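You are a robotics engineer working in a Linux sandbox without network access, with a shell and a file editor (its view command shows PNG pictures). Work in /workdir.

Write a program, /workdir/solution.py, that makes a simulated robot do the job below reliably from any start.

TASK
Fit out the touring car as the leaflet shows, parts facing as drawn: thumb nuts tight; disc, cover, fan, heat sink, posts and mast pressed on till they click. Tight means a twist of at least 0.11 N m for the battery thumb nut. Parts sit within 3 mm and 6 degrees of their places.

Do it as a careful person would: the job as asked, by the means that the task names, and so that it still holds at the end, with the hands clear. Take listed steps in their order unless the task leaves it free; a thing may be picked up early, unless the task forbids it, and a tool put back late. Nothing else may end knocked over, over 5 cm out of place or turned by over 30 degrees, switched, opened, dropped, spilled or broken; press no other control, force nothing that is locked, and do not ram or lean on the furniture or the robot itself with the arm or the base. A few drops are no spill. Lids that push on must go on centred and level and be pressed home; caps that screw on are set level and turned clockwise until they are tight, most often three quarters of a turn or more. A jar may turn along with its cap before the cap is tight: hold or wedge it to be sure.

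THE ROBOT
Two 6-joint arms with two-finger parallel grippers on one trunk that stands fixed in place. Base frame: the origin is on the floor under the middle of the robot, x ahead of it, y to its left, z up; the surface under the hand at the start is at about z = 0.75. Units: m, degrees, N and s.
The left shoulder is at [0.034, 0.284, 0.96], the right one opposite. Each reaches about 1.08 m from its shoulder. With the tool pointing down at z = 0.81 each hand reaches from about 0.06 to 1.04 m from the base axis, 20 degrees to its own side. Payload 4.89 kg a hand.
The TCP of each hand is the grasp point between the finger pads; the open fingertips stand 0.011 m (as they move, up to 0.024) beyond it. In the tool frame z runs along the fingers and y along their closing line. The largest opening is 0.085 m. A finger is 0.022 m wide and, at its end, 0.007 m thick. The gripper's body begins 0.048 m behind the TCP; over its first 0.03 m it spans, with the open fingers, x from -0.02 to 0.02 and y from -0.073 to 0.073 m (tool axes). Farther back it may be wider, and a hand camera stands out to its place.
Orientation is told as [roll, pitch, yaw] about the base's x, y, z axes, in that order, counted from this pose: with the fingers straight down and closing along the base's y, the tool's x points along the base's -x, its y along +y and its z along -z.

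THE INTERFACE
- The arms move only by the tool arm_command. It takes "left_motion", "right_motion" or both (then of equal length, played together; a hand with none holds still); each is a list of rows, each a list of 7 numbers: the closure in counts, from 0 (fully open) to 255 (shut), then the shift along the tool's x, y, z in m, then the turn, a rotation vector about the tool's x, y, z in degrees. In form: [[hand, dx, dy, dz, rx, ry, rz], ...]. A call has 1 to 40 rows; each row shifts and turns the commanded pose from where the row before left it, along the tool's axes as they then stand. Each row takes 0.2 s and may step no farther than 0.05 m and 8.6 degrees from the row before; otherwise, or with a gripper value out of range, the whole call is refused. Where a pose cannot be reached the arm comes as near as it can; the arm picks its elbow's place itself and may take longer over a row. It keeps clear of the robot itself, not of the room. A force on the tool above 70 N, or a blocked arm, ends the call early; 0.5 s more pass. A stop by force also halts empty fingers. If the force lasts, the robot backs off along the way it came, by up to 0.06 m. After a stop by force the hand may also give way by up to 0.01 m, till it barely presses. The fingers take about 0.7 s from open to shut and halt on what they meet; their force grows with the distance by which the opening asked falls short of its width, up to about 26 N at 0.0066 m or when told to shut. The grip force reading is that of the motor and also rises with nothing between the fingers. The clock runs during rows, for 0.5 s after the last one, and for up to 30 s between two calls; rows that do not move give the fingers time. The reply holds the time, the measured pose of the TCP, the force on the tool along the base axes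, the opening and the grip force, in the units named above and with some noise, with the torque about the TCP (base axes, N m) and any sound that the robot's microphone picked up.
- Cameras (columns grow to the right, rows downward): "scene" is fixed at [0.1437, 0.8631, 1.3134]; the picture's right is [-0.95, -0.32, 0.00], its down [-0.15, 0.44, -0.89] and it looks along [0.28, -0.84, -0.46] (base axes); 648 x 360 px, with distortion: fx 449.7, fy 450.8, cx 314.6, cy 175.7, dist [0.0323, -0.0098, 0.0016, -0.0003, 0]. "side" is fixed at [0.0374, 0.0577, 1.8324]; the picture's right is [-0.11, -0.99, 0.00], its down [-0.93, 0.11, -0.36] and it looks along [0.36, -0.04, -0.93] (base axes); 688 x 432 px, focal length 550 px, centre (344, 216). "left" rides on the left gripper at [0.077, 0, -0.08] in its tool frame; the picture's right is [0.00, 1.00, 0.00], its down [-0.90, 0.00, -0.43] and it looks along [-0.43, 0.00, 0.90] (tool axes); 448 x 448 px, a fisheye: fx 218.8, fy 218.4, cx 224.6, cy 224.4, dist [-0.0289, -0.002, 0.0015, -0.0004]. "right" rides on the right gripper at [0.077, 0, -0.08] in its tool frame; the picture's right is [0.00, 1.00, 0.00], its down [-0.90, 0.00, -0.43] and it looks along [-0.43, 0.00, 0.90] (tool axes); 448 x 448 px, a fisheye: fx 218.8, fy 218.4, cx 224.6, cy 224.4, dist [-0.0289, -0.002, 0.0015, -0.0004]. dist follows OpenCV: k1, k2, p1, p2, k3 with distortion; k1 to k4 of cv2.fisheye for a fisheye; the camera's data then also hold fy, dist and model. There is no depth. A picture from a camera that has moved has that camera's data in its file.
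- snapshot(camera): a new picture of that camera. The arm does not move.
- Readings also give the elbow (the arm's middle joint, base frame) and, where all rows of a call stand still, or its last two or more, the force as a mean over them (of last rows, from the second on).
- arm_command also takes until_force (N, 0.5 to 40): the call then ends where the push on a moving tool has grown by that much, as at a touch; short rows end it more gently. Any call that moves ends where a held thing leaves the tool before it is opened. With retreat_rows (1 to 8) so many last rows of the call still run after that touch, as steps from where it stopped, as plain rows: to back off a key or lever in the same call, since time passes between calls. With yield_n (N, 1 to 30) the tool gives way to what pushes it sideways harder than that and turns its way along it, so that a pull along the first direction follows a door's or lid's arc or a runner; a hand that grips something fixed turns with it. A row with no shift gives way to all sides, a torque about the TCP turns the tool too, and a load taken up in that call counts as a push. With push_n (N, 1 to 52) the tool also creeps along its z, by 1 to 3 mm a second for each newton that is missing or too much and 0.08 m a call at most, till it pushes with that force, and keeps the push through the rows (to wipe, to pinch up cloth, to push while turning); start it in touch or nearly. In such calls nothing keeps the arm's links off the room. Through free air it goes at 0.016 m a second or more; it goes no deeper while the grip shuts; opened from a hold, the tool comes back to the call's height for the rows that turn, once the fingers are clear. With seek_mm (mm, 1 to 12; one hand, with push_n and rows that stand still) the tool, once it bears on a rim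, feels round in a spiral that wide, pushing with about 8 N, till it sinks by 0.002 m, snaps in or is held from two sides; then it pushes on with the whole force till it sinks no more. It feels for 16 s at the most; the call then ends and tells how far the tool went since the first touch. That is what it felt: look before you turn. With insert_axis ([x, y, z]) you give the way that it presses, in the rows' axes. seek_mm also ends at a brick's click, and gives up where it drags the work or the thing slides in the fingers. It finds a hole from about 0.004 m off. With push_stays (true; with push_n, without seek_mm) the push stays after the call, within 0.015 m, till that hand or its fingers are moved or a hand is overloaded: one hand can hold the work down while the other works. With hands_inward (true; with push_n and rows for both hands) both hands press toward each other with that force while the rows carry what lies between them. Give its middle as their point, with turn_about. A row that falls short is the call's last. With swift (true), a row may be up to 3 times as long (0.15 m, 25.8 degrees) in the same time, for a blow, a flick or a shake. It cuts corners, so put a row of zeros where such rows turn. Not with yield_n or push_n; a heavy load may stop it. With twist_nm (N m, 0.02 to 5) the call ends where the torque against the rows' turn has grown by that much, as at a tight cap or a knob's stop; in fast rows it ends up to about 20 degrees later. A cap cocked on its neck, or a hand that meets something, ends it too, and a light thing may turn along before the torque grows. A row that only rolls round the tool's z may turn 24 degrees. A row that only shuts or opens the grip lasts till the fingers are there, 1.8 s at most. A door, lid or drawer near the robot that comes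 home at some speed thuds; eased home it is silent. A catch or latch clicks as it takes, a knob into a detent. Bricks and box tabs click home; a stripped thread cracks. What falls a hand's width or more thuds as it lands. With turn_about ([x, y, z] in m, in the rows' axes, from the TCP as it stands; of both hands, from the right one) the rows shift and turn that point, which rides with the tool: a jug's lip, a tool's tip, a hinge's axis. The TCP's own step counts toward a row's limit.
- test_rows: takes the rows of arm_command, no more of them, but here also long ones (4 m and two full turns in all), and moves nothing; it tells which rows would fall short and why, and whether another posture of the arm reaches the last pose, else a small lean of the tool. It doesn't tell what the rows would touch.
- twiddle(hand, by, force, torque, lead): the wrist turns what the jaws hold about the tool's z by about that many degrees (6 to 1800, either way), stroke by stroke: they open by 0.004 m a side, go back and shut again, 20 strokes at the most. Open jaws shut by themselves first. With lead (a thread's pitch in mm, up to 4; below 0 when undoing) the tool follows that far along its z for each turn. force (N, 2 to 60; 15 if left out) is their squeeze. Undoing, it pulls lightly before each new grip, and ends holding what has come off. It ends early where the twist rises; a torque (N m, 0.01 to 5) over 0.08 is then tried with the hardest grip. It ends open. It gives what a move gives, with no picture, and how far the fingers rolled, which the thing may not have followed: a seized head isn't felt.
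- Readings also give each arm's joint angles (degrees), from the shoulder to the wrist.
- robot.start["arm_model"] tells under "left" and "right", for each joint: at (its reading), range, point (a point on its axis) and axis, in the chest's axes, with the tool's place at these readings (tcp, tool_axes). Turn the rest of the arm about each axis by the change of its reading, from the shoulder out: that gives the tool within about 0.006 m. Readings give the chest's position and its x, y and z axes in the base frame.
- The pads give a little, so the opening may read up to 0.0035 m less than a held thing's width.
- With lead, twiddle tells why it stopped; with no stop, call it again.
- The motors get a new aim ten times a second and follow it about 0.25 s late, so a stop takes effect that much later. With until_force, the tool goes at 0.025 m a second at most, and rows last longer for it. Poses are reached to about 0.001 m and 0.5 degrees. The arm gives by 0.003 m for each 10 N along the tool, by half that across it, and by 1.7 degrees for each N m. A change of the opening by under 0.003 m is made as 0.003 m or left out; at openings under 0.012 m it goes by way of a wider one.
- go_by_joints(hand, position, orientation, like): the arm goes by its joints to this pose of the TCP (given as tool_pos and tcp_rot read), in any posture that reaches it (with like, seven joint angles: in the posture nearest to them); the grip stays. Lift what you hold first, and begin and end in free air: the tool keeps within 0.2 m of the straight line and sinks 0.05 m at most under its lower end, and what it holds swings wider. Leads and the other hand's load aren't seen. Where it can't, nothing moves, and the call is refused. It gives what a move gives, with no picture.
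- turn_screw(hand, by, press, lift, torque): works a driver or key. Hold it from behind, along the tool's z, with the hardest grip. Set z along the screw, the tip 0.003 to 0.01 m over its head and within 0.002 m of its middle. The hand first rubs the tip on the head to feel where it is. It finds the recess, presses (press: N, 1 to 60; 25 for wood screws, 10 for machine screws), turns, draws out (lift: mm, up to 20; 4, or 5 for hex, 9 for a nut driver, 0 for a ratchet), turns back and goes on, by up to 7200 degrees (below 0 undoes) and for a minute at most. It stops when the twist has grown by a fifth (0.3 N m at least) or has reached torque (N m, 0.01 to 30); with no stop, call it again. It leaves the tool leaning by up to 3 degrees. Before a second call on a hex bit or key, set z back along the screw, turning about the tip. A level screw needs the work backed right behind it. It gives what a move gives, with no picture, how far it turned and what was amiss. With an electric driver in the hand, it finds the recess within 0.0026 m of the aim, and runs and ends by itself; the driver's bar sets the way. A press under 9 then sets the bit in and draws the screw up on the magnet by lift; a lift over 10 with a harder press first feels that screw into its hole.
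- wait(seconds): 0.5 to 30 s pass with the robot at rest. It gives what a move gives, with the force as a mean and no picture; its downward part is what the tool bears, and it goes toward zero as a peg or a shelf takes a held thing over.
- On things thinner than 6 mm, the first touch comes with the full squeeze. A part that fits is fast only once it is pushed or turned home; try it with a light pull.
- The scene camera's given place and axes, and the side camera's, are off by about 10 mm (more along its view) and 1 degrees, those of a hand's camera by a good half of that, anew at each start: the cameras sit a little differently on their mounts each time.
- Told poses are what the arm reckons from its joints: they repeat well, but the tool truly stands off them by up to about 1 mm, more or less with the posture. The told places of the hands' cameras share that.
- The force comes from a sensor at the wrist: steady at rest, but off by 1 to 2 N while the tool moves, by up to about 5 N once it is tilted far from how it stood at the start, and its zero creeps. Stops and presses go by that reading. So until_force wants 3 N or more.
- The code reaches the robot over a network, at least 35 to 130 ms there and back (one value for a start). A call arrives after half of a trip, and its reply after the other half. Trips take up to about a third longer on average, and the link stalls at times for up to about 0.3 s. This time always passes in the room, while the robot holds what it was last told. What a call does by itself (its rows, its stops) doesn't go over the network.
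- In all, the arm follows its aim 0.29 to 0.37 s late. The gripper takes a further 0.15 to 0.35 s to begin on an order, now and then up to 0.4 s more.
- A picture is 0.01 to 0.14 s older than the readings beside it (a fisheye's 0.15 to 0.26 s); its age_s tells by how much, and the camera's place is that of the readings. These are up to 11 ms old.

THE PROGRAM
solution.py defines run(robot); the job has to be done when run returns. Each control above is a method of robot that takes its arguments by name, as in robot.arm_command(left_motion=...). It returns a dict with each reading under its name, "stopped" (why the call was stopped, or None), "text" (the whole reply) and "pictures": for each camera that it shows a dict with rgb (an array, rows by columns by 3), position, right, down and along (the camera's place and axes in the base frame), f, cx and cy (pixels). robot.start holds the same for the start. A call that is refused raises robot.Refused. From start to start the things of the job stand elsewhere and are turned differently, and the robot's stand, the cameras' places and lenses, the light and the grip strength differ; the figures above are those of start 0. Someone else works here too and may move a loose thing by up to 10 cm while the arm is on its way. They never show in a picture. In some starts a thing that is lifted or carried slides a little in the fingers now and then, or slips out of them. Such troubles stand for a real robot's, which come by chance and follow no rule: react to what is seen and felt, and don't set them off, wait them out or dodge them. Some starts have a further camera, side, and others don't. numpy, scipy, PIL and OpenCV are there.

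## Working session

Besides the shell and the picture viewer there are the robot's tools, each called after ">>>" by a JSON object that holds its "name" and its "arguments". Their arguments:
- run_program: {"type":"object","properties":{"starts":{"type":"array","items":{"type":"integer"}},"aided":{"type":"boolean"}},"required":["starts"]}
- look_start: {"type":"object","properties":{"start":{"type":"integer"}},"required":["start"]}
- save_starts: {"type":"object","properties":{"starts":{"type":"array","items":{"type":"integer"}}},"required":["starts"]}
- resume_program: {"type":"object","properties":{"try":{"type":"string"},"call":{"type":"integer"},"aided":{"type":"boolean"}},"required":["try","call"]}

Start 0 reads:
t: 0.0
left_tool_pos: [0.5254, 0.1959, 1.0428]
left_tcp_rot: [0.0, -0.1, 0.0]
left_contact_force: [0.0, 0.0, 0.0]
left_torque: [0.0, 0.0, 0.0]
left_width: 0.0851
left_finger_force: 0.0
left_joint angles: [10.7, 2.7, 0.0, 102.1, 104.8, 90.0, 10.7]
left_elbow: [0.078, 0.4091, 1.3851]
right_tool_pos: [0.6111, -0.3328, 1.0544]
right_tcp_rot: [0.0, 0.0, 0.1]
right_contact_force: [0.0, 0.0, 0.0]
right_torque: [0.0, 0.0, 0.0]
right_width: 0.0851
right_finger_force: 0.2
right_joint angles: [-4.9, 8.0, 0.0, 94.5, 102.4, 90.0, -5.0]
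right_elbow: [0.119, -0.418, 1.3809]
chest position: [0.0, -0.0, 0.9599]
chest axes: [[1.0, 0.0004, 0.0], [-0.0004, 1.0, 0.0], [0.0, 0.0, 1.0]]
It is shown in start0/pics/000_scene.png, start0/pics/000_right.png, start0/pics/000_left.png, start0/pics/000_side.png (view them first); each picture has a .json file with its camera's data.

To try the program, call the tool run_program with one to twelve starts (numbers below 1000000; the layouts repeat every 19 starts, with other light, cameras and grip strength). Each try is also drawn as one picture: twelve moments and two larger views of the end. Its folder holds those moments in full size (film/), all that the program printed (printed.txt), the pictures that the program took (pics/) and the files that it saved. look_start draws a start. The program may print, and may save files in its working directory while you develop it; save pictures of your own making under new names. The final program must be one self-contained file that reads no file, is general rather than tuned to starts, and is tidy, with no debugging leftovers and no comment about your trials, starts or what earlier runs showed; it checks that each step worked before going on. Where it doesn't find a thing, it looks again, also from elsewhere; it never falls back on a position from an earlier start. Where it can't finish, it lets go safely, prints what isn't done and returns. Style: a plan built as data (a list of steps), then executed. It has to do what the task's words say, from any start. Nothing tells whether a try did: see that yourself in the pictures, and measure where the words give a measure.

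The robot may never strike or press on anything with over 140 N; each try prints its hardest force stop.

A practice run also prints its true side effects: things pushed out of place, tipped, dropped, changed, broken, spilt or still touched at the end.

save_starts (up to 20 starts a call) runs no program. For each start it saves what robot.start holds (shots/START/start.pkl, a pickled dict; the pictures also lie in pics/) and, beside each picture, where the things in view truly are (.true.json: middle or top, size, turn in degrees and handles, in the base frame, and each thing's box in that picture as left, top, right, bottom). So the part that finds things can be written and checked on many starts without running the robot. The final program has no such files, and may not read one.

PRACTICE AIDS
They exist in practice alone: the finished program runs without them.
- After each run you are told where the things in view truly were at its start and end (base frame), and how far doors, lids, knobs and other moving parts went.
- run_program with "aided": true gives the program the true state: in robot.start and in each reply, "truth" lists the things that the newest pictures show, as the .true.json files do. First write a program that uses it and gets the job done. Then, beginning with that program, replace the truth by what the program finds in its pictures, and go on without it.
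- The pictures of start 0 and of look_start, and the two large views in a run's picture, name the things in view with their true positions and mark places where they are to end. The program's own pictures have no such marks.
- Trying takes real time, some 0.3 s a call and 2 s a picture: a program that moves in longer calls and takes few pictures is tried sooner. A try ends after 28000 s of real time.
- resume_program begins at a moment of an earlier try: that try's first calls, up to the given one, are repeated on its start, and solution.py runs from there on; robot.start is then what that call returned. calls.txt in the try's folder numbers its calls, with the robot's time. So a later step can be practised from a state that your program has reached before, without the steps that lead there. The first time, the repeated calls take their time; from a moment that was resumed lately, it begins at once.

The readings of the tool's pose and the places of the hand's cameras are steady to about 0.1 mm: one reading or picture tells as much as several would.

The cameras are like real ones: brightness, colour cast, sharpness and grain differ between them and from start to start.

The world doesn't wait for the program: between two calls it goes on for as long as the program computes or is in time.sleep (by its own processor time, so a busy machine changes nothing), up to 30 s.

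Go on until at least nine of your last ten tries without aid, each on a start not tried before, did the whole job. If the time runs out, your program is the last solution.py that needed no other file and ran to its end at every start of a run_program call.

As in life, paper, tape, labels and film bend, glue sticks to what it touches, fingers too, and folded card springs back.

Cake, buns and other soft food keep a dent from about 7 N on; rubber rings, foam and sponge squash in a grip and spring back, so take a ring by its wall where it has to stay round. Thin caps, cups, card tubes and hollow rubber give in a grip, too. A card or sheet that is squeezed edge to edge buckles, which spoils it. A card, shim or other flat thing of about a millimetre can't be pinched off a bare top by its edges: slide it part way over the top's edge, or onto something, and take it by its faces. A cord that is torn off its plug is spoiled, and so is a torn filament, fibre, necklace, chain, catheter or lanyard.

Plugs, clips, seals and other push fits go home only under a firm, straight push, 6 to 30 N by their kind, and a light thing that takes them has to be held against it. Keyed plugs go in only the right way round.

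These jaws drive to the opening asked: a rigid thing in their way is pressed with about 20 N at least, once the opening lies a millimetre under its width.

```bash
cd /workdir; ls -la . start0 start0/pics; cat start0/pics/*.json; nproc; free -g; python3 -c "import cv2, scipy, numpy; print(cv2.__version__, scipy.__version__, numpy.__version__)"
```

```text
.:
total 16
drwxr-xr-x  4 agent agent 4096 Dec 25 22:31 .
drwxr-xr-x 22 root  root  4096 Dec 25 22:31 ..
drwxr-xr-x  2 agent agent 4096 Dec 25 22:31 pics
drwxr-xr-x  3 agent agent 4096 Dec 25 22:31 start0

start0:
total 12
drwxr-xr-x 3 agent agent 4096 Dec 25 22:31 .
drwxr-xr-x 4 agent agent 4096 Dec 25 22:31 ..
drwxr-xr-x 2 agent agent 4096 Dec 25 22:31 pics

start0/pics:
total 1372
drwxr-xr-x 2 agent agent   4096 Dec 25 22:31 .
drwxr-xr-x 3 agent agent   4096 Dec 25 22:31 ..
-rw-r--r-- 1 agent agent    273 Jan  1  1970 000_left.json
-rw-r--r-- 1 agent agent 295336 Jan  1  1970 000_left.png
-rw-r--r-- 1 agent agent    271 Jan  1  1970 000_right.json
-rw-r--r-- 1 agent agent 308550 Jan  1  1970 000_right.png
-rw-r--r-- 1 agent agent    278 Jan  1  1970 000_scene.json
-rw-r--r-- 1 agent agent 331559 Jan  1  1970 000_scene.png
-rw-r--r-- 1 agent agent    198 Jan  1  1970 000_side.json
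-rw-r--r-- 1 agent agent 437714 Jan  1  1970 000_side.png
{"position": [0.4484, 0.1958, 1.1209], "right": [0.0009, 1.0, 0.0001], "down": [0.9024, -0.0009, 0.4309], "along": [0.4309, -0.0004, -0.9024], "f": 218.8, "cx": 224.6, "cy": 224.4, "fy": 218.4, "dist": [-0.0289, -0.002, 0.0015, -0.0004], "model": "fisheye", "age_s": 0.233}{"position": [0.5346, -0.3324, 1.1332], "right": [0.0003, 1.0, 0.0001], "down": [0.9029, -0.0003, 0.4297], "along": [0.4297, -0.0, -0.9029], "f": 218.8, "cx": 224.6, "cy": 224.4, "fy": 218.4, "dist": [-0.0289, -0.002, 0.0015, -0.0004], "model": "fisheye", "age_s": 0.209}{"position": [0.1437, 0.8631, 1.3134], "right": [-0.9489, -0.3155, 0.0], "down": [-0.1452, 0.4366, -0.8878], "along": [0.2801, -0.8425, -0.4601], "f": 449.7, "cx": 314.6, "cy": 175.7, "fy": 450.8, "dist": [0.0323, -0.0098, 0.0016, -0.0003, 0], "model": "radial", "age_s": 0.044}{"position": [0.0374, 0.0577, 1.8324], "right": [-0.1144, -0.9934, 0.0], "down": [-0.925, 0.1065, -0.3647], "along": [0.3624, -0.0417, -0.9311], "f": 550.3, "cx": 344.0, "cy": 216.0, "age_s": 0.032}2
               total        used        free      shared  buff/cache   available
Mem:               3           0           3           0           0           3
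Swap:              0           0           0
4.12.0 1.16.1 2.3.5
```

View /workdir/start0/pics/000_scene.png

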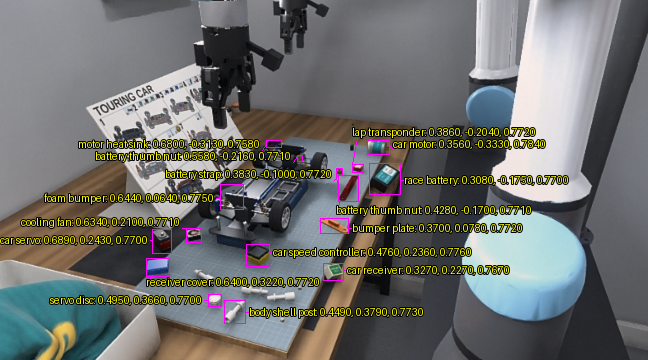

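View /workdir/start0/pics/000_side.png

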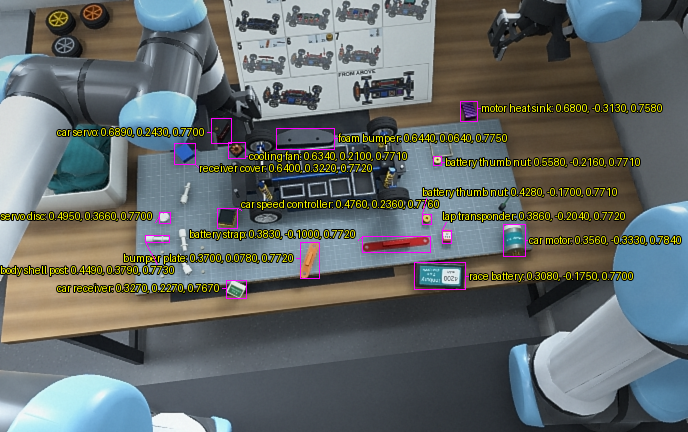

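View /workdir/start0/pics/000_left.png

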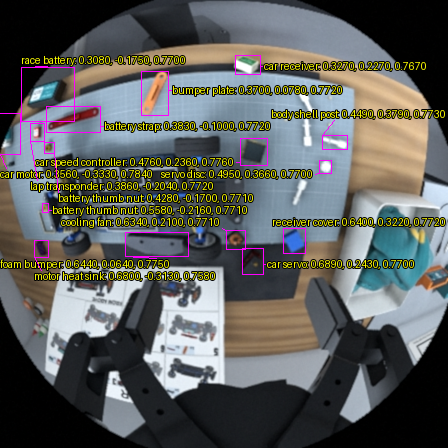

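View /workdir/start0/pics/000_right.png

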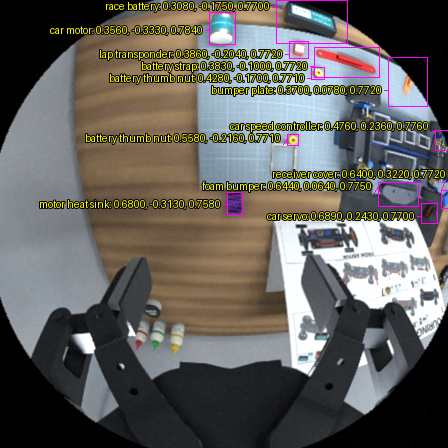

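>>> {"name": "save_starts", "arguments": {"starts": [0,1,2,3,4,5,6,7,8,9,10,11,12,13,14,15,16,17,18]}}

```text
shots/0: start.pkl, pics/000_scene.true.json, pics/000_right.true.json, pics/000_left.true.json, pics/000_side.true.json
shots/1: start.pkl, pics/000_scene.true.json, pics/000_right.true.json, pics/000_left.true.json, pics/000_side.true.json
shots/2: start.pkl, pics/000_scene.true.json, pics/000_right.true.json, pics/000_left.true.json, pics/000_side.true.json
shots/3: start.pkl, pics/000_scene.true.json, pics/000_right.true.json, pics/000_left.true.json, pics/000_side.true.json
shots/4: start.pkl, pics/000_scene.true.json, pics/000_right.true.json, pics/000_left.true.json, pics/000_side.true.json
shots/5: start.pkl, pics/000_scene.true.json, pics/000_right.true.json, pics/000_left.true.json, pics/000_side.true.json
shots/6: start.pkl, pics/000_scene.true.json, pics/000_right.true.json, pics/000_left.true.json, pics/000_side.true.json
shots/7: start.pkl, pics/000_scene.true.json, pics/000_right.true.json, pics/000_left.true.json, pics/000_side.true.json
shots/8: start.pkl, pics/000_scene.true.json, pics/000_right.true.json, pics/000_left.true.json, pics/000_side.true.json
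shots/9: start.pkl, pics/000_scene.true.json, pics/000_right.true.json, pics/000_left.true.json, pics/000_side.true.json
shots/10: start.pkl, pics/000_scene.true.json, pics/000_right.true.json, pics/000_left.true.json, pics/000_side.true.json
shots/11: start.pkl, pics/000_scene.true.json, pics/000_right.true.json, pics/000_left.true.json, pics/000_side.true.json
shots/12: start.pkl, pics/000_scene.true.json, pics/000_right.true.json, pics/000_left.true.json, pics/000_side.true.json
shots/13: start.pkl, pics/000_scene.true.json, pics/000_right.true.json, pics/000_left.true.json, pics/000_side.true.json
shots/14: start.pkl, pics/000_scene.true.json, pics/000_right.true.json, pics/000_left.true.json, pics/000_side.true.json
shots/15: start.pkl, pics/000_scene.true.json, pics/000_right.true.json, pics/000_left.true.json, pics/000_side.true.json
shots/16: start.pkl, pics/000_scene.true.json, pics/000_right.true.json, pics/000_left.true.json, pics/000_side.true.json
shots/17: start.pkl, pics/000_scene.true.json, pics/000_right.true.json, pics/000_left.true.json, pics/000_side.true.json
shots/18: start.pkl, pics/000_scene.true.json, pics/000_right.true.json, pics/000_left.true.json, pics/000_side.true.json
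```

```bash
cd /workdir; ls shots/0 shots/0/pics; cat shots/0/pics/000_side.true.json; echo; python3 -c "
import pickle
d=pickle.load(open('shots/0/start.pkl','rb'))
for k,v in d.items():
    if k=='pictures':
        for c,p in v.items(): print(c,{a:(b.shape if a=='rgb' else b) for a,b in p.items()})
    else: print(k,v)
"
```

```text
shots/0:
pics
start.pkl

shots/0/pics:
000_left.json
000_left.png
000_left.true.json
000_right.json
000_right.png
000_right.true.json
000_scene.json
000_scene.png
000_scene.true.json
000_side.json
000_side.png
000_side.true.json
{"time_s": 0.0, "things": [{"name": "car servo", "centre": [0.689, 0.243, 0.77], "size": [0.04, 0.02, 0.041], "yaw": -32.0, "tilt": 0, "foot_top_z": [0.75, 0.791], "box": [211, 118, 231, 143]}, {"name": "car receiver", "centre": [0.327, 0.227, 0.767], "size": [0.03, 0.022, 0.016], "yaw": -120.0, "tilt": 38, "foot_top_z": [0.75, 0.784], "box": [226, 280, 246, 298]}, {"name": "car speed controller", "centre": [0.476, 0.236, 0.776], "size": [0.034, 0.032, 0.021], "yaw": 165.0, "tilt": 0, "foot_top_z": [0.766, 0.787], "box": [217, 208, 237, 228]}, {"name": "car motor", "centre": [0.356, -0.333, 0.784], "size": [0.036, 0.06, 0.036], "yaw": 85.0, "tilt": 0, "foot_top_z": [0.766, 0.802], "box": [503, 224, 525, 256]}, {"name": "race battery", "centre": [0.308, -0.175, 0.77], "size": [0.096, 0.047, 0.025], "yaw": 81.0, "tilt": 21, "foot_top_z": [0.75, 0.79], "box": [414, 262, 465, 289]}, {"name": "battery strap", "centre": [0.383, -0.1, 0.772], "size": [0.138, 0.018, 0.012], "yaw": -90.0, "tilt": 0, "foot_top_z": [0.766, 0.778], "box": [362, 236, 430, 252]}, {"name": "foam bumper", "centre": [0.644, 0.064, 0.775], "size": [0.036, 0.132, 0.018], "yaw": 176.0, "tilt": 0, "foot_top_z": [0.766, 0.784], "box": [276, 128, 334,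 149]}, {"name": "bumper plate", "centre": [0.37, 0.078, 0.772], "size": [0.018, 0.078, 0.012], "yaw": 65.0, "tilt": 0, "foot_top_z": [0.766, 0.778], "box": [300, 242, 319, 278]}, {"name": "lap transponder", "centre": [0.386, -0.204, 0.772], "size": [0.017, 0.024, 0.012], "yaw": 82.0, "tilt": 0, "foot_top_z": [0.766, 0.778], "box": [442, 230, 451, 243]}, {"name": "servo disc", "centre": [0.495, 0.366, 0.77], "size": [0.02, 0.02, 0.009], "yaw": -45.0, "tilt": 0, "foot_top_z": [0.766, 0.775], "box": [159, 212, 170, 223]}, {"name": "receiver cover", "centre": [0.64, 0.322, 0.772], "size": [0.037, 0.029, 0.013], "yaw": 32.0, "tilt": 0, "foot_top_z": [0.766, 0.779], "box": [174, 143, 195, 164]}, {"name": "cooling fan", "centre": [0.634, 0.21, 0.771], "size": [0.025, 0.025, 0.011], "yaw": 129.0, "tilt": 0, "foot_top_z": [0.766, 0.777], "box": [228, 142, 245, 158]}, {"name": "motor heat sink", "centre": [0.68, -0.313, 0.758], "size": [0.037, 0.026, 0.016], "yaw": 4.0, "tilt": 0, "foot_top_z": [0.75, 0.766], "box": [460, 101, 477, 121]}, {"name": "battery thumb nut", "centre": [0.428, -0.17, 0.771], "size": [0.016, 0.016, 0.011], "yaw": -119.0, "tilt": 0, "foot_top_z": [0.766, 0.777], "box": [422, 214, 431, 224]}, {"name": "battery thumb nut", "centre": [0.558, -0.216, 0.771], "size": [0.016, 0.016, 0.011], "yaw": -80.0, "tilt": 0, "foot_top_z": [0.766, 0.777], "box": [433, 156, 441, 165]}, {"name": "body shell post", "centre": [0.449, 0.379, 0.773], "size": [0.014, 0.014, 0.046], "yaw": -12.0, "tilt": 89, "foot_top_z": [0.763, 0.782], "box": [145, 235, 169, 242]}]}
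stopped None
text t: 0.0
left_tool_pos: [0.5254, 0.1959, 1.0428]
left_tcp_rot: [0.0, -0.1, 0.0]
left_contact_force: [0.0, 0.0, 0.0]
left_torque: [0.0, 0.0, 0.0]
left_width: 0.0851
left_finger_force: 0.0
left_joint angles: [10.7, 2.7, 0.0, 102.1, 104.8, 90.0, 10.7]
left_elbow: [0.078, 0.4091, 1.3851]
right_tool_pos: [0.6111, -0.3328, 1.0544]
right_tcp_rot: [0.0, 0.0, 0.1]
right_contact_force: [0.0, 0.0, 0.0]
right_torque: [0.0, 0.0, 0.0]
right_width: 0.0851
right_finger_force: 0.2
right_joint angles: [-4.9, 8.0, 0.0, 94.5, 102.4, 90.0, -5.0]
right_elbow: [0.119, -0.418, 1.3809]
chest position: [0.0, -0.0, 0.9599]
chest axes: [[1.0, 0.0004, 0.0], [-0.0004, 1.0, 0.0], [0.0, 0.0, 1.0]]
t 0.0
left_tool_pos [0.5254, 0.1959, 1.0428]
left_tcp_rot [0.0, -0.1, 0.0]
left_contact_force [0.0, 0.0, 0.0]
left_torque [0.0, 0.0, 0.0]
left_width 0.0851
left_finger_force 0.0
left_joint angles [10.7, 2.7, 0.0, 102.1, 104.8, 90.0, 10.7]
left_elbow [0.078, 0.4091, 1.3851]
right_tool_pos [0.6111, -0.3328, 1.0544]
right_tcp_rot [0.0, 0.0, 0.1]
right_contact_force [0.0, 0.0, 0.0]
right_torque [0.0, 0.0, 0.0]
right_width 0.0851
right_finger_force 0.2
right_joint angles [-4.9, 8.0, 0.0, 94.5, 102.4, 90.0, -5.0]
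right_elbow [0.119, -0.418, 1.3809]
chest position [0.0, -0.0, 0.9599]
chest axes [[1.0, 0.0004, 0.0], [-0.0004, 1.0, 0.0], [0.0, 0.0, 1.0]]
scene {'position': array([0.1437, 0.8631, 1.3134]), 'right': array([-0.9489, -0.3155,  0.    ]), 'down': array([-0.1452,  0.4366, -0.8878]), 'along': array([ 0.2801, -0.8425, -0.4601]), 'f': 449.7, 'cx': 314.6, 'cy': 175.7, 'fy': 450.8, 'dist': array([ 0.0323, -0.0098,  0.0016, -0.0003,  0.    ]), 'model': 'radial', 'age_s': 0.044, 'rgb': (360, 648, 3)}
right {'position': array([ 0.5346, -0.3324,  1.1332]), 'right': array([3.e-04, 1.e+00, 1.e-04]), 'down': array([ 9.029e-01, -3.000e-04,  4.297e-01]), 'along': array([ 0.4297, -0.    , -0.9029]), 'f': 218.8, 'cx': 224.6, 'cy': 224.4, 'fy': 218.4, 'dist': array([-0.0289, -0.002 ,  0.0015, -0.0004]), 'model': 'fisheye', 'age_s': 0.209, 'rgb': (448, 448, 3)}
left {'position': array([0.4484, 0.1958, 1.1209]), 'right': array([9.e-04, 1.e+00, 1.e-04]), 'down': array([ 9.024e-01, -9.000e-04,  4.309e-01]), 'along': array([ 4.309e-01, -4.000e-04, -9.024e-01]), 'f': 218.8, 'cx': 224.6, 'cy': 224.4, 'fy': 218.4, 'dist': array([-0.0289, -0.002 ,  0.0015, -0.0004]), 'model': 'fisheye', 'age_s': 0.233, 'rgb': (448, 448, 3)}
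side {'position': array([0.0374, 0.0577, 1.8324]), 'right': array([-0.1144, -0.9934,  0.    ]), 'down': array([-0.925 ,  0.1065, -0.3647]), 'along': array([ 0.3624, -0.0417, -0.9311]), 'f': 550.3, 'cx': 344.0, 'cy': 216.0, 'age_s': 0.032, 'rgb': (432, 688, 3)}
arm_model {'left': {'at': [10.73, 2.65, 0.0, 102.1, 104.81, 90.03, 10.72], 'range': [[-170.0, 170.0], [-95.0, 112.0], [0.0, 0.0], [2.0, 164.0], [-66.0, 273.0], [-170.0, 170.0], [-175.0, 175.0]], 'point': [[0.06, 0.42, 0.0], [0.0343, 0.2844, 0.0], [0.0343, 0.2844, 0.0], [0.078, 0.4095, 0.4245], [0.4505, 0.3389, 0.3247], [0.4268, 0.2141, 0.3247], [0.5252, 0.1955, 0.2248]], 'axis': [[0.0, 0.0, -1.0], [0.1862, 0.9825, 0.0], [0.0, 0.0, 0.0], [0.1862, 0.9825, 0.0], [-0.1862, -0.9825, 0.0], [0.9825, -0.1862, 0.001], [-0.0011, -0.0003, 1.0]], 'slides': [False, False, False, False, False, False, False], 'tcp': [0.5253, 0.1956, 0.0828], 'tool_axes': [[-1.0, 0.0002, -0.0011], [0.0002, 1.0, 0.0003], [0.0011, 0.0003, -1.0]]}, 'right': {'at': [-4.94, 7.96, 0.0, 94.47, 102.41, 89.99, -4.96], 'range': [[-170.0, 170.0], [-95.0, 112.0], [0.0, 0.0], [2.0, 164.0], [-66.0, 273.0], [-170.0, 170.0], [-175.0, 175.0]], 'point': [[0.06, -0.42, 0.0], [0.0719, -0.2825, 0.0], [0.0719, -0.2825, 0.0], [0.1192, -0.4181, 0.4209], [0.5006, -0.451, 0.3365], [0.5116, -0.3245, 0.3365], [0.6112, -0.3331, 0.2365]], 'axis': [[0.0, 0.0, 1.0], [0.086, 0.9963, 0.0], [0.0, 0.0, 0.0], [0.086, 0.9963, 0.0], [-0.086, -0.9963, 0.0], [-0.9963, 0.086, 0.0003], [-0.0003, 0.0002, -1.0]], 'slides': [False, False, False, False, False, False, False], 'tcp': [0.6111, -0.333, 0.0944], 'tool_axes': [[-1.0, -0.0005, 0.0003], [-0.0005, 1.0, 0.0002], [-0.0003, 0.0002, -1.0]]}}
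```

```bash
cd /workdir; mkdir -p tmp; python3 -c "
import pickle,cv2,numpy as np
d=pickle.load(open('shots/0/start.pkl','rb'))
for c,p in d['pictures'].items():
    im=cv2.resize(p['rgb'][:,:,::-1],None,fx=2.5,fy=2.5,interpolation=cv2.INTER_CUBIC)
    cv2.imwrite(f'tmp/s0_{c}.png',im)
"
python3 -c "
import json,glob
for s in range(19):
    print('--',s, [f.split('/')[-1] for f in glob.glob(f'/workdir/shots/{s}/pics/*.png')])
    seen={}
    for f in sorted(glob.glob(f'/workdir/shots/{s}/pics/*.true.json')):
        j=json.load(open(f))
        for t in j['things']:
            seen[(t['name'],tuple(t['centre']))]=t
    if s<4:
      for k,t in sorted(seen.items()): print({a:b for a,b in t.items() if a!='box'})
"
```

```text
-- 0 ['000_scene.png', '000_left.png', '000_right.png', '000_side.png']
{'name': 'battery strap', 'centre': [0.383, -0.1, 0.772], 'size': [0.138, 0.018, 0.012], 'yaw': -90.0, 'tilt': 0, 'foot_top_z': [0.766, 0.778]}
{'name': 'battery thumb nut', 'centre': [0.428, -0.17, 0.771], 'size': [0.016, 0.016, 0.011], 'yaw': -119.0, 'tilt': 0, 'foot_top_z': [0.766, 0.777]}
{'name': 'battery thumb nut', 'centre': [0.558, -0.216, 0.771], 'size': [0.016, 0.016, 0.011], 'yaw': -80.0, 'tilt': 0, 'foot_top_z': [0.766, 0.777]}
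{'name': 'body shell post', 'centre': [0.449, 0.379, 0.773], 'size': [0.014, 0.014, 0.046], 'yaw': -12.0, 'tilt': 89, 'foot_top_z': [0.763, 0.782]}
{'name': 'bumper plate', 'centre': [0.37, 0.078, 0.772], 'size': [0.018, 0.078, 0.012], 'yaw': 65.0, 'tilt': 0, 'foot_top_z': [0.766, 0.778]}
{'name': 'car motor', 'centre': [0.356, -0.333, 0.784], 'size': [0.036, 0.06, 0.036], 'yaw': 85.0, 'tilt': 0, 'foot_top_z': [0.766, 0.802]}
{'name': 'car receiver', 'centre': [0.327, 0.227, 0.767], 'size': [0.03, 0.022, 0.016], 'yaw': -120.0, 'tilt': 38, 'foot_top_z': [0.75, 0.784]}
{'name': 'car servo', 'centre': [0.689, 0.243, 0.77], 'size': [0.04, 0.02, 0.041], 'yaw': -32.0, 'tilt': 0, 'foot_top_z': [0.75, 0.791]}
{'name': 'car speed controller', 'centre': [0.476, 0.236, 0.776], 'size': [0.034, 0.032, 0.021], 'yaw': 165.0, 'tilt': 0, 'foot_top_z': [0.766, 0.787]}
{'name': 'cooling fan', 'centre': [0.634, 0.21, 0.771], 'size': [0.025, 0.025, 0.011], 'yaw': 129.0, 'tilt': 0, 'foot_top_z': [0.766, 0.777]}
{'name': 'foam bumper', 'centre': [0.644, 0.064, 0.775], 'size': [0.036, 0.132, 0.018], 'yaw': 176.0, 'tilt': 0, 'foot_top_z': [0.766, 0.784]}
{'name': 'lap transponder', 'centre': [0.386, -0.204, 0.772], 'size': [0.017, 0.024, 0.012], 'yaw': 82.0, 'tilt': 0, 'foot_top_z': [0.766, 0.778]}
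{'name': 'motor heat sink', 'centre': [0.68, -0.313, 0.758], 'size': [0.037, 0.026, 0.016], 'yaw': 4.0, 'tilt': 0, 'foot_top_z': [0.75, 0.766]}
{'name': 'race battery', 'centre': [0.308, -0.175, 0.77], 'size': [0.096, 0.047, 0.025], 'yaw': 81.0, 'tilt': 21, 'foot_top_z': [0.75, 0.79]}
{'name': 'receiver cover', 'centre': [0.64, 0.322, 0.772], 'size': [0.037, 0.029, 0.013], 'yaw': 32.0, 'tilt': 0, 'foot_top_z': [0.766, 0.779]}
{'name': 'servo disc', 'centre': [0.495, 0.366, 0.77], 'size': [0.02, 0.02, 0.009], 'yaw': -45.0, 'tilt': 0, 'foot_top_z': [0.766, 0.775]}
-- 1 ['000_scene.png', '000_left.png', '000_right.png', '000_side.png']
{'name': 'battery strap', 'centre': [0.433, -0.1, 0.772], 'size': [0.138, 0.018, 0.012], 'yaw': -90.0, 'tilt': 0, 'foot_top_z': [0.766, 0.778]}
{'name': 'battery thumb nut', 'centre': [0.348, -0.009, 0.755], 'size': [0.016, 0.016, 0.011], 'yaw': -8.0, 'tilt': 0, 'foot_top_z': [0.75, 0.761]}
{'name': 'battery thumb nut', 'centre': [0.468, -0.17, 0.771], 'size': [0.016, 0.016, 0.011], 'yaw': 103.0, 'tilt': 0, 'foot_top_z': [0.766, 0.777]}
{'name': 'body shell post', 'centre': [0.49, 0.358, 0.773], 'size': [0.014, 0.014, 0.046], 'yaw': -11.0, 'tilt': 89, 'foot_top_z': [0.763, 0.783]}
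{'name': 'bumper plate', 'centre': [0.495, -0.004, 0.772], 'size': [0.018, 0.078, 0.012], 'yaw': 13.0, 'tilt': 0, 'foot_top_z': [0.766, 0.778]}
{'name': 'car motor', 'centre': [0.556, -0.407, 0.768], 'size': [0.036, 0.06, 0.036], 'yaw': 104.0, 'tilt': 0, 'foot_top_z': [0.75, 0.786]}
{'name': 'car receiver', 'centre': [0.713, 0.211, 0.766], 'size': [0.03, 0.022, 0.016], 'yaw': 14.0, 'tilt': 48, 'foot_top_z': [0.75, 0.783]}
{'name': 'car servo', 'centre': [0.495, 0.229, 0.786], 'size': [0.04, 0.02, 0.041], 'yaw': -103.0, 'tilt': 0, 'foot_top_z': [0.766, 0.807]}
{'name': 'car speed controller', 'centre': [0.719, 0.283, 0.76], 'size': [0.034, 0.032, 0.021], 'yaw': -102.0, 'tilt': 0, 'foot_top_z': [0.75, 0.771]}
{'name': 'cooling fan', 'centre': [0.72, 0.333, 0.762], 'size': [0.025, 0.025, 0.011], 'yaw': 90.0, 'tilt': 90, 'foot_top_z': [0.75, 0.775]}
{'name': 'foam bumper', 'centre': [0.425, 0.175, 0.775], 'size': [0.036, 0.132, 0.018], 'yaw': 0.0, 'tilt': 0, 'foot_top_z': [0.766, 0.784]}
{'name': 'lap transponder', 'centre': [0.493, -0.286, 0.772], 'size': [0.017, 0.024, 0.012], 'yaw': 101.0, 'tilt': 0, 'foot_top_z': [0.766, 0.778]}
{'name': 'motor heat sink', 'centre': [0.657, -0.378, 0.767], 'size': [0.037, 0.026, 0.016], 'yaw': -124.0, 'tilt': 28, 'foot_top_z': [0.75, 0.783]}
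{'name': 'race battery', 'centre': [0.552, -0.197, 0.778], 'size': [0.096, 0.047, 0.025], 'yaw': 28.0, 'tilt': 0, 'foot_top_z': [0.766, 0.791]}
{'name': 'receiver cover', 'centre': [0.614, 0.304, 0.772], 'size': [0.037, 0.029, 0.013], 'yaw': 66.0, 'tilt': 0, 'foot_top_z': [0.766, 0.779]}
{'name': 'servo disc', 'centre': [0.58, 0.234, 0.77], 'size': [0.02, 0.02, 0.009], 'yaw': 103.0, 'tilt': 0, 'foot_top_z': [0.766, 0.775]}
-- 2 ['000_scene.png', '000_left.png', '000_right.png', '000_side.png']
{'name': 'battery strap', 'centre': [0.467, -0.154, 0.772], 'size': [0.138, 0.018, 0.012], 'yaw': -89.0, 'tilt': 0, 'foot_top_z': [0.766, 0.778]}
{'name': 'battery thumb nut', 'centre': [0.422, -0.167, 0.755], 'size': [0.016, 0.016, 0.011], 'yaw': 173.0, 'tilt': 0, 'foot_top_z': [0.75, 0.761]}
{'name': 'battery thumb nut', 'centre': [0.516, -0.178, 0.771], 'size': [0.016, 0.016, 0.011], 'yaw': -15.0, 'tilt': 0, 'foot_top_z': [0.766, 0.777]}
{'name': 'body shell post', 'centre': [0.533, 0.313, 0.773], 'size': [0.014, 0.014, 0.046], 'yaw': -82.0, 'tilt': 89, 'foot_top_z': [0.763, 0.783]}
{'name': 'bumper plate', 'centre': [0.471, -0.013, 0.772], 'size': [0.018, 0.078, 0.012], 'yaw': -17.0, 'tilt': 0, 'foot_top_z': [0.766, 0.778]}
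{'name': 'car motor', 'centre': [0.811, -0.204, 0.768], 'size': [0.036, 0.06, 0.036], 'yaw': 63.0, 'tilt': 105, 'foot_top_z': [0.746, 0.79]}
{'name': 'car receiver', 'centre': [0.582, 0.344, 0.774], 'size': [0.03, 0.022, 0.016], 'yaw': -139.0, 'tilt': 0, 'foot_top_z': [0.766, 0.782]}
{'name': 'car servo', 'centre': [0.586, 0.272, 0.786], 'size': [0.04, 0.02, 0.041], 'yaw': 155.0, 'tilt': 0, 'foot_top_z': [0.766, 0.807]}
{'name': 'car speed controller', 'centre': [0.802, 0.313, 0.76], 'size': [0.034, 0.032, 0.021], 'yaw': -15.0, 'tilt': 0, 'foot_top_z': [0.75, 0.771]}
{'name': 'cooling fan', 'centre': [0.541, 0.217, 0.771], 'size': [0.025, 0.025, 0.011], 'yaw': -102.0, 'tilt': 0, 'foot_top_z': [0.766, 0.777]}
{'name': 'foam bumper', 'centre': [0.453, 0.18, 0.775], 'size': [0.036, 0.132, 0.018], 'yaw': -154.0, 'tilt': 0, 'foot_top_z': [0.766, 0.784]}
{'name': 'lap transponder', 'centre': [0.503, -0.297, 0.772], 'size': [0.017, 0.024, 0.012], 'yaw': 31.0, 'tilt': 0, 'foot_top_z': [0.766, 0.778]}
{'name': 'motor heat sink', 'centre': [0.749, -0.174, 0.774], 'size': [0.037, 0.026, 0.016], 'yaw': 93.0, 'tilt': 0, 'foot_top_z': [0.766, 0.782]}
{'name': 'race battery', 'centre': [0.606, -0.315, 0.778], 'size': [0.096, 0.047, 0.025], 'yaw': -91.0, 'tilt': 0, 'foot_top_z': [0.766, 0.791]}
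{'name': 'receiver cover', 'centre': [0.732, 0.284, 0.772], 'size': [0.037, 0.029, 0.013], 'yaw': 110.0, 'tilt': 0, 'foot_top_z': [0.766, 0.779]}
{'name': 'servo disc', 'centre': [0.749, 0.358, 0.77], 'size': [0.02, 0.02, 0.009], 'yaw': 178.0, 'tilt': 0, 'foot_top_z': [0.766, 0.775]}
-- 3 ['000_scene.png', '000_left.png', '000_right.png', '000_side.png']
{'name': 'battery strap', 'centre': [0.556, -0.191, 0.772], 'size': [0.138, 0.018, 0.012], 'yaw': 94.0, 'tilt': 0, 'foot_top_z': [0.766, 0.778]}
{'name': 'battery thumb nut', 'centre': [0.477, -0.312, 0.755], 'size': [0.016, 0.016, 0.011], 'yaw': -161.0, 'tilt': 0, 'foot_top_z': [0.75, 0.761]}
{'name': 'battery thumb nut', 'centre': [0.599, -0.236, 0.771], 'size': [0.016, 0.016, 0.011], 'yaw': -73.0, 'tilt': 0, 'foot_top_z': [0.766, 0.777]}
{'name': 'body shell post', 'centre': [0.554, 0.292, 0.773], 'size': [0.014, 0.014, 0.046], 'yaw': 10.0, 'tilt': 89, 'foot_top_z': [0.763, 0.783]}
{'name': 'bumper plate', 'centre': [0.482, 0.052, 0.769], 'size': [0.018, 0.078, 0.012], 'yaw': -108.0, 'tilt': 21, 'foot_top_z': [0.749, 0.789]}
{'name': 'car motor', 'centre': [0.457, -0.241, 0.768], 'size': [0.036, 0.06, 0.036], 'yaw': -162.0, 'tilt': 0, 'foot_top_z': [0.75, 0.786]}
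{'name': 'car receiver', 'centre': [0.449, -0.005, 0.758], 'size': [0.03, 0.022, 0.016], 'yaw': -124.0, 'tilt': 180, 'foot_top_z': [0.75, 0.766]}
{'name': 'car servo', 'centre': [0.842, 0.066, 0.77], 'size': [0.04, 0.02, 0.041], 'yaw': 94.0, 'tilt': 0, 'foot_top_z': [0.75, 0.791]}
{'name': 'car speed controller', 'centre': [0.775, 0.181, 0.776], 'size': [0.034, 0.032, 0.021], 'yaw': -27.0, 'tilt': 0, 'foot_top_z': [0.766, 0.787]}
{'name': 'cooling fan', 'centre': [0.826, 0.254, 0.755], 'size': [0.025, 0.025, 0.011], 'yaw': 168.0, 'tilt': 0, 'foot_top_z': [0.75, 0.761]}
{'name': 'foam bumper', 'centre': [0.479, 0.207, 0.769], 'size': [0.036, 0.132, 0.018], 'yaw': -179.0, 'tilt': 42, 'foot_top_z': [0.75, 0.788]}
{'name': 'lap transponder', 'centre': [0.667, -0.437, 0.758], 'size': [0.017, 0.024, 0.012], 'yaw': -10.0, 'tilt': 90, 'foot_top_z': [0.75, 0.767]}
{'name': 'motor heat sink', 'centre': [0.509, -0.358, 0.774], 'size': [0.037, 0.026, 0.016], 'yaw': -75.0, 'tilt': 0, 'foot_top_z': [0.766, 0.782]}
{'name': 'race battery', 'centre': [0.799, -0.356, 0.778], 'size': [0.096, 0.047, 0.025], 'yaw': 10.0, 'tilt': 0, 'foot_top_z': [0.766, 0.791]}
{'name': 'receiver cover', 'centre': [0.833, 0.152, 0.756], 'size': [0.037, 0.029, 0.013], 'yaw': -29.0, 'tilt': 0, 'foot_top_z': [0.75, 0.763]}
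{'name': 'servo disc', 'centre': [0.746, 0.261, 0.77], 'size': [0.02, 0.02, 0.009], 'yaw': 92.0, 'tilt': 0, 'foot_top_z': [0.766, 0.775]}
-- 4 ['000_scene.png', '000_left.png', '000_right.png', '000_side.png']
-- 5 ['000_scene.png', '000_left.png', '000_right.png', '000_side.png']
-- 6 ['000_scene.png', '000_left.png', '000_right.png', '000_side.png']
-- 7 ['000_scene.png', '000_left.png', '000_right.png', '000_side.png']
-- 8 ['000_scene.png', '000_left.png', '000_right.png', '000_side.png']
-- 9 ['000_scene.png', '000_left.png', '000_right.png', '000_side.png']
-- 10 ['000_scene.png', '000_left.png', '000_right.png', '000_side.png']
-- 11 ['000_scene.png', '000_left.png', '000_right.png', '000_side.png']
-- 12 ['000_scene.png', '000_left.png', '000_right.png', '000_side.png']
-- 13 ['000_scene.png', '000_left.png', '000_right.png', '000_side.png']
-- 14 ['000_scene.png', '000_left.png', '000_right.png', '000_side.png']
-- 15 ['000_scene.png', '000_left.png', '000_right.png', '000_side.png']
-- 16 ['000_scene.png', '000_left.png', '000_right.png', '000_side.png']
-- 17 ['000_scene.png', '000_left.png', '000_right.png', '000_side.png']
-- 18 ['000_scene.png', '000_left.png', '000_right.png', '000_side.png']
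```

View /workdir/tmp/s0_side.png

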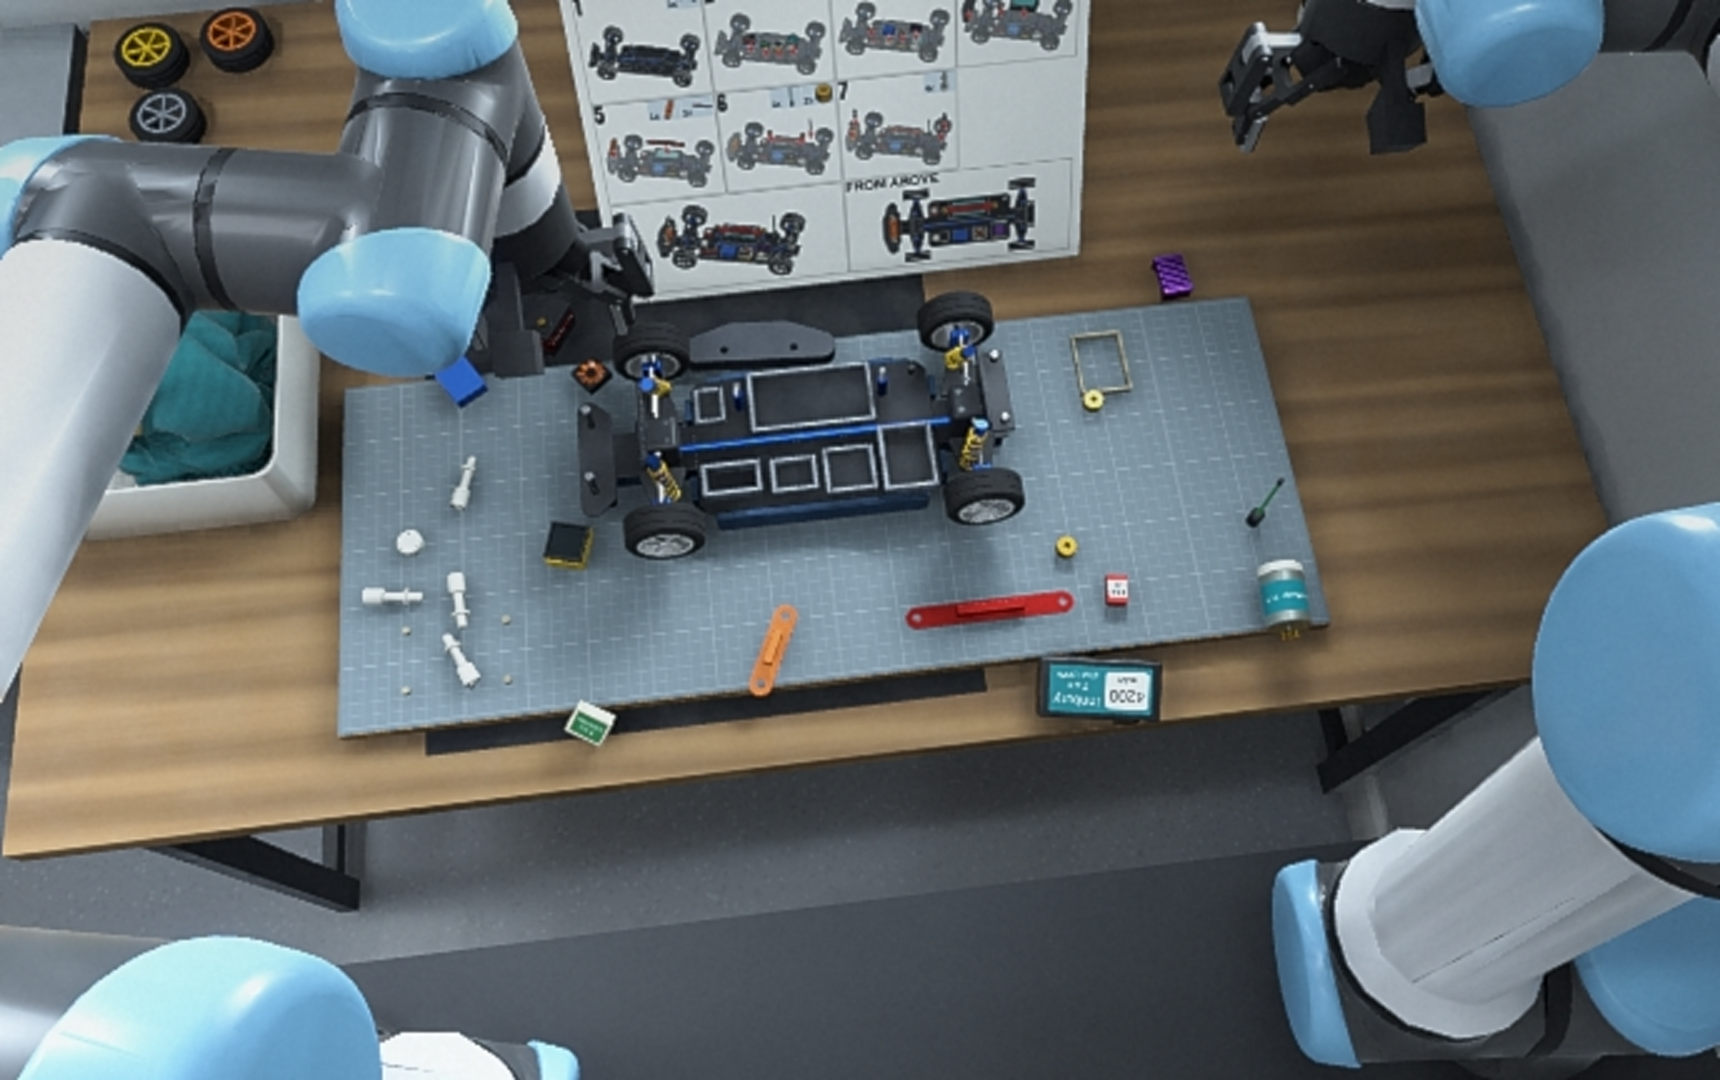

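View /workdir/tmp/s0_scene.png

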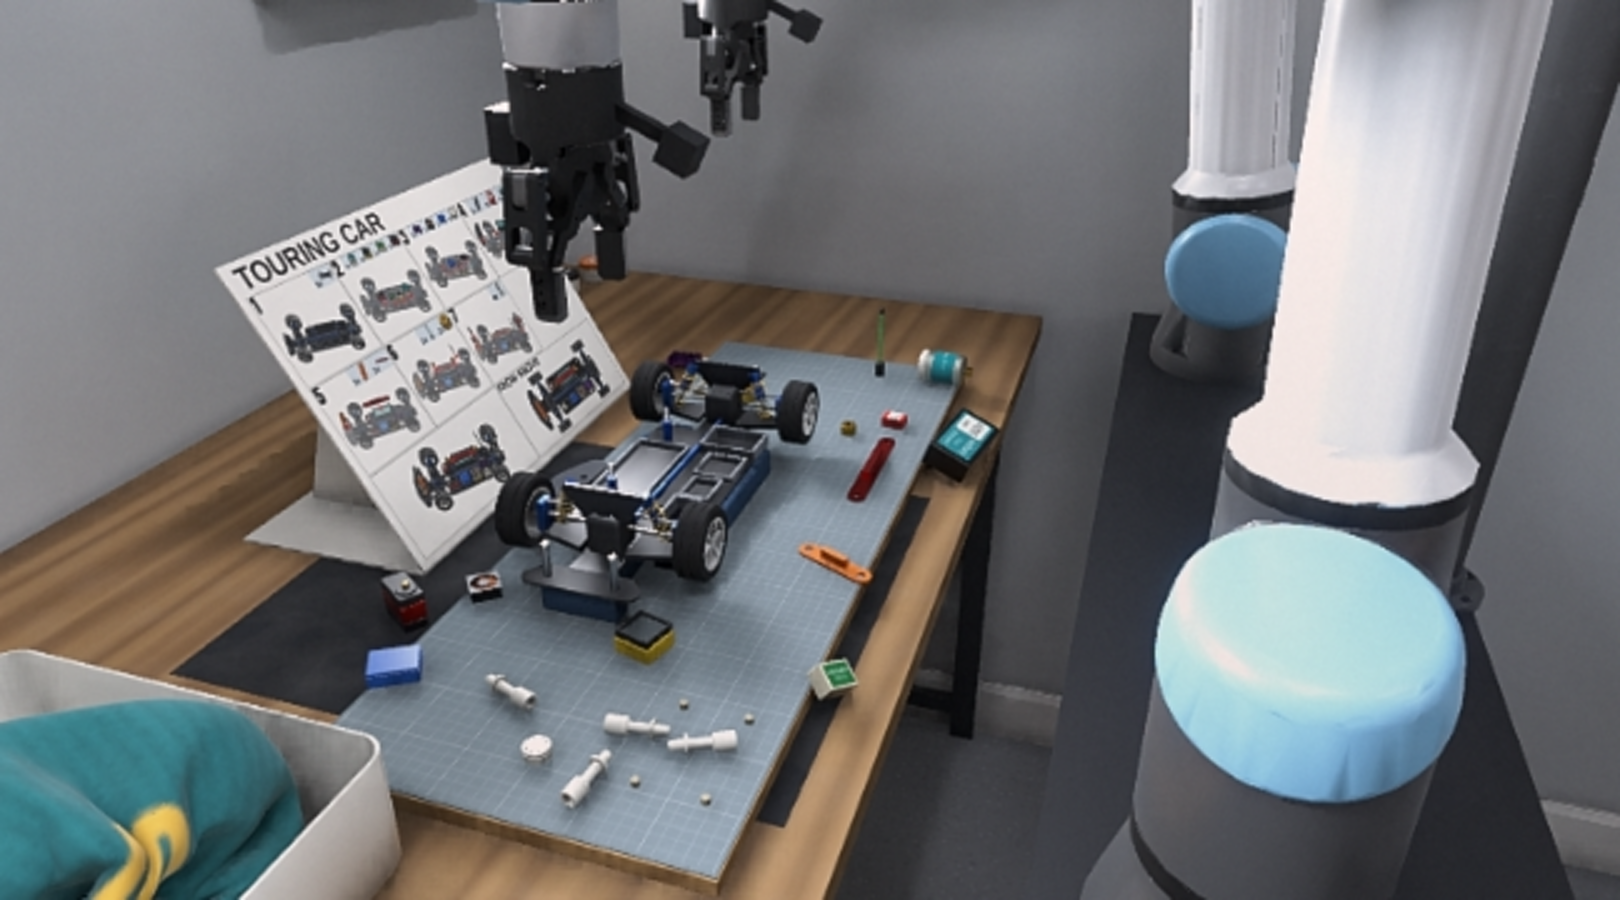

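```bash
cd /workdir; python3 -c "
import pickle,cv2,numpy as np
ims=[]
for s in range(19):
    d=pickle.load(open(f'shots/{s}/start.pkl','rb'))
    p=d['pictures']['side']
    print(s,p['rgb'].shape,p['position'],p['f'],d['pictures']['scene']['position'],d['left_tool_pos'],d['right_tool_pos'])
    im=cv2.resize(p['rgb'][:,:,::-1],(688,432))
    cv2.putText(im,str(s),(10,30),0,1,(0,0,255),2)
    ims.append(im)
ims.append(ims[0]*0)
for k in range(3):
    sub=ims[1+6*k:7+6*k]
    cv2.imwrite(f'tmp/sides{k}.png',np.vstack([np.hstack(sub[i*2:i*2+2]) for i in range(3)]))
"
python3 -c "
import json,glob,collections
T=collections.defaultdict(list)
for s in range(19):
    seen={}
    for f in sorted(glob.glob(f'/workdir/shots/{s}/pics/*.true.json')):
        j=json.load(open(f))
        for t in j['things']:
            seen[(t['name'],tuple(t['centre']))]=t
    for k,t in seen.items(): T[t['name']].append((s,t['tilt'],t['foot_top_z'][0],t['centre'][0],t['centre'][1]))
for n,l in T.items():
    print(n,len(l),' '.join(f'{s}:{a}' for s,a,b,x,y in l if a!=0),'| x',min(v[3] for v in l),max(v[3] for v in l),'y',min(v[4] for v in l),max(v[4] for v in l), 'off-board',sum(v[2]<0.76 for v in l))
"
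```

```text
0 (432, 688, 3) [0.0374 0.0577 1.8324] 550.3 [0.1437 0.8631 1.3134] [0.5254, 0.1959, 1.0428] [0.6111, -0.3328, 1.0544]
1 (432, 688, 3) [ 0.2102 -0.097   1.7859] 593.5 [0.19   0.7856 1.1111] [0.6368, 0.2186, 1.0393] [0.6513, -0.3574, 1.0788]
2 (432, 688, 3) [0.2079 0.2249 2.1186] 593.5 [0.4272 0.8376 1.2142] [0.5841, 0.1859, 1.0481] [0.5112, -0.2293, 1.1207]
3 (432, 688, 3) [ 0.36   -0.1087  1.8231] 477.2 [0.1659 0.7192 1.1044] [0.5499, 0.1092, 1.1314] [0.5444, -0.3952, 1.1115]
4 (432, 688, 3) [ 0.7993 -0.0394  1.8754] 456.9 [0.249  0.7811 1.2654] [0.55, 0.1108, 1.0433] [0.5728, -0.3733, 1.0706]
5 (432, 688, 3) [ 0.1492 -0.337   2.0939] 593.5 [0.0623 0.6617 1.1138] [0.5386, 0.1551, 1.1459] [0.6289, -0.4182, 1.1033]
6 (432, 688, 3) [ 0.1578 -0.0644  1.8421] 593.5 [0.1615 0.8737 1.1656] [0.59, 0.2528, 1.1152] [0.6212, -0.3209, 1.1338]
7 (432, 688, 3) [0.7361 0.1033 1.8488] 382.4 [0.1721 0.6844 1.3116] [0.5464, 0.1268, 1.1207] [0.5803, -0.3221, 1.0666]
8 (432, 688, 3) [ 0.7742 -0.0803  1.8224] 432.0 [0.1592 0.7174 1.1181] [0.4732, 0.0359, 1.1026] [0.4466, -0.4261, 1.0555]
9 (432, 688, 3) [ 0.2371 -0.2277  1.864 ] 526.3 [0.1949 0.9212 1.171 ] [0.6652, 0.2191, 1.0596] [0.6635, -0.2436, 1.0584]
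10 (432, 688, 3) [ 0.4303 -0.3165  1.8498] 509.1 [0.1649 0.5914 1.2037] [0.5596, 0.0273, 1.0378] [0.466, -0.312, 1.1398]
11 (432, 688, 3) [ 0.006  -0.0025  1.8347] 551.9 [0.1353 0.8788 1.2931] [0.5965, 0.2168, 1.0784] [0.6813, -0.2968, 1.0448]
12 (432, 688, 3) [ 0.3815 -0.3892  1.8509] 562.0 [0.4507 0.7894 1.1143] [0.5562, 0.0691, 1.0432] [0.5822, -0.4922, 1.0796]
13 (432, 688, 3) [ 0.8669 -0.004   1.8735] 514.2 [-0.131   0.6785  1.1934] [0.5127, 0.2267, 1.1446] [0.525, -0.1955, 1.1001]
14 (432, 688, 3) [ 0.1997 -0.0792  1.8568] 592.2 [0.1804 1.1216 1.3292] [0.5468, 0.1256, 1.093] [0.5497, -0.4467, 1.1064]
15 (432, 688, 3) [ 0.9663 -0.0428  2.1552] 593.5 [0.0186 0.6613 1.2872] [0.5459, 0.1273, 1.0493] [0.5175, -0.2976, 1.1211]
16 (432, 688, 3) [ 0.8594 -0.0159  1.8211] 523.7 [0.183  0.0108 1.8213] [0.6093, 0.275, 1.1044] [0.5719, -0.2596, 1.0467]
17 (432, 688, 3) [0.7697 0.0108 1.8864] 499.2 [0.1286 0.8005 1.1753] [0.5192, 0.2121, 1.1077] [0.5367, -0.162, 1.1083]
18 (432, 688, 3) [0.3006 0.0468 1.8929] 578.6 [-0.0141  0.7902  1.3052] [0.6139, 0.2102, 1.0866] [0.5168, -0.2162, 1.1447]
car servo 19 5:90 12:90 17:90 18:90 | x 0.441 0.842 y 0.004 0.407 off-board 13
car receiver 19 0:38 1:48 3:180 | x 0.321 0.839 y -0.163 0.363 off-board 10
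car speed controller 19 6:32 9:90 11:45 16:90 | x 0.316 0.828 y -0.101 0.333 off-board 9
car motor 19 2:105 5:19 9:85 12:155 14:112 15:111 | x 0.354 0.868 y -0.562 -0.012 off-board 12
race battery 19 0:21 4:17 6:10 12:10 13:17 16:9 17:10 | x 0.308 0.818 y -0.518 -0.168 off-board 8
battery strap 19  | x 0.351 0.666 y -0.417 -0.052 off-board 0
foam bumper 19 3:42 9:90 14:37 15:16 | x 0.323 0.644 y -0.023 0.252 off-board 7
bumper plate 19 3:21 5:16 12:121 | x 0.346 0.763 y -0.108 0.21 off-board 6
lap transponder 19 3:90 7:90 | x 0.297 0.799 y -0.455 -0.094 off-board 10
servo disc 19 14:180 18:85 | x 0.317 0.856 y 0.053 0.418 off-board 9
receiver cover 19 7:27 8:37 11:32 | x 0.444 0.833 y 0.06 0.365 off-board 6
cooling fan 19 1:90 10:90 12:90 | x 0.372 0.826 y 0.054 0.42 off-board 8
motor heat sink 19 1:28 6:27 11:27 | x 0.324 0.859 y -0.471 -0.077 off-board 9
battery thumb nut 38 12:90 17:90 | x 0.31 0.79 y -0.459 0.011 off-board 12
body shell post 19 0:89 1:89 2:89 3:89 4:89 6:89 7:89 8:89 10:89 11:89 12:89 13:89 15:89 16:87 17:89 | x 0.42 0.614 y 0.107 0.385 off-board 0
```

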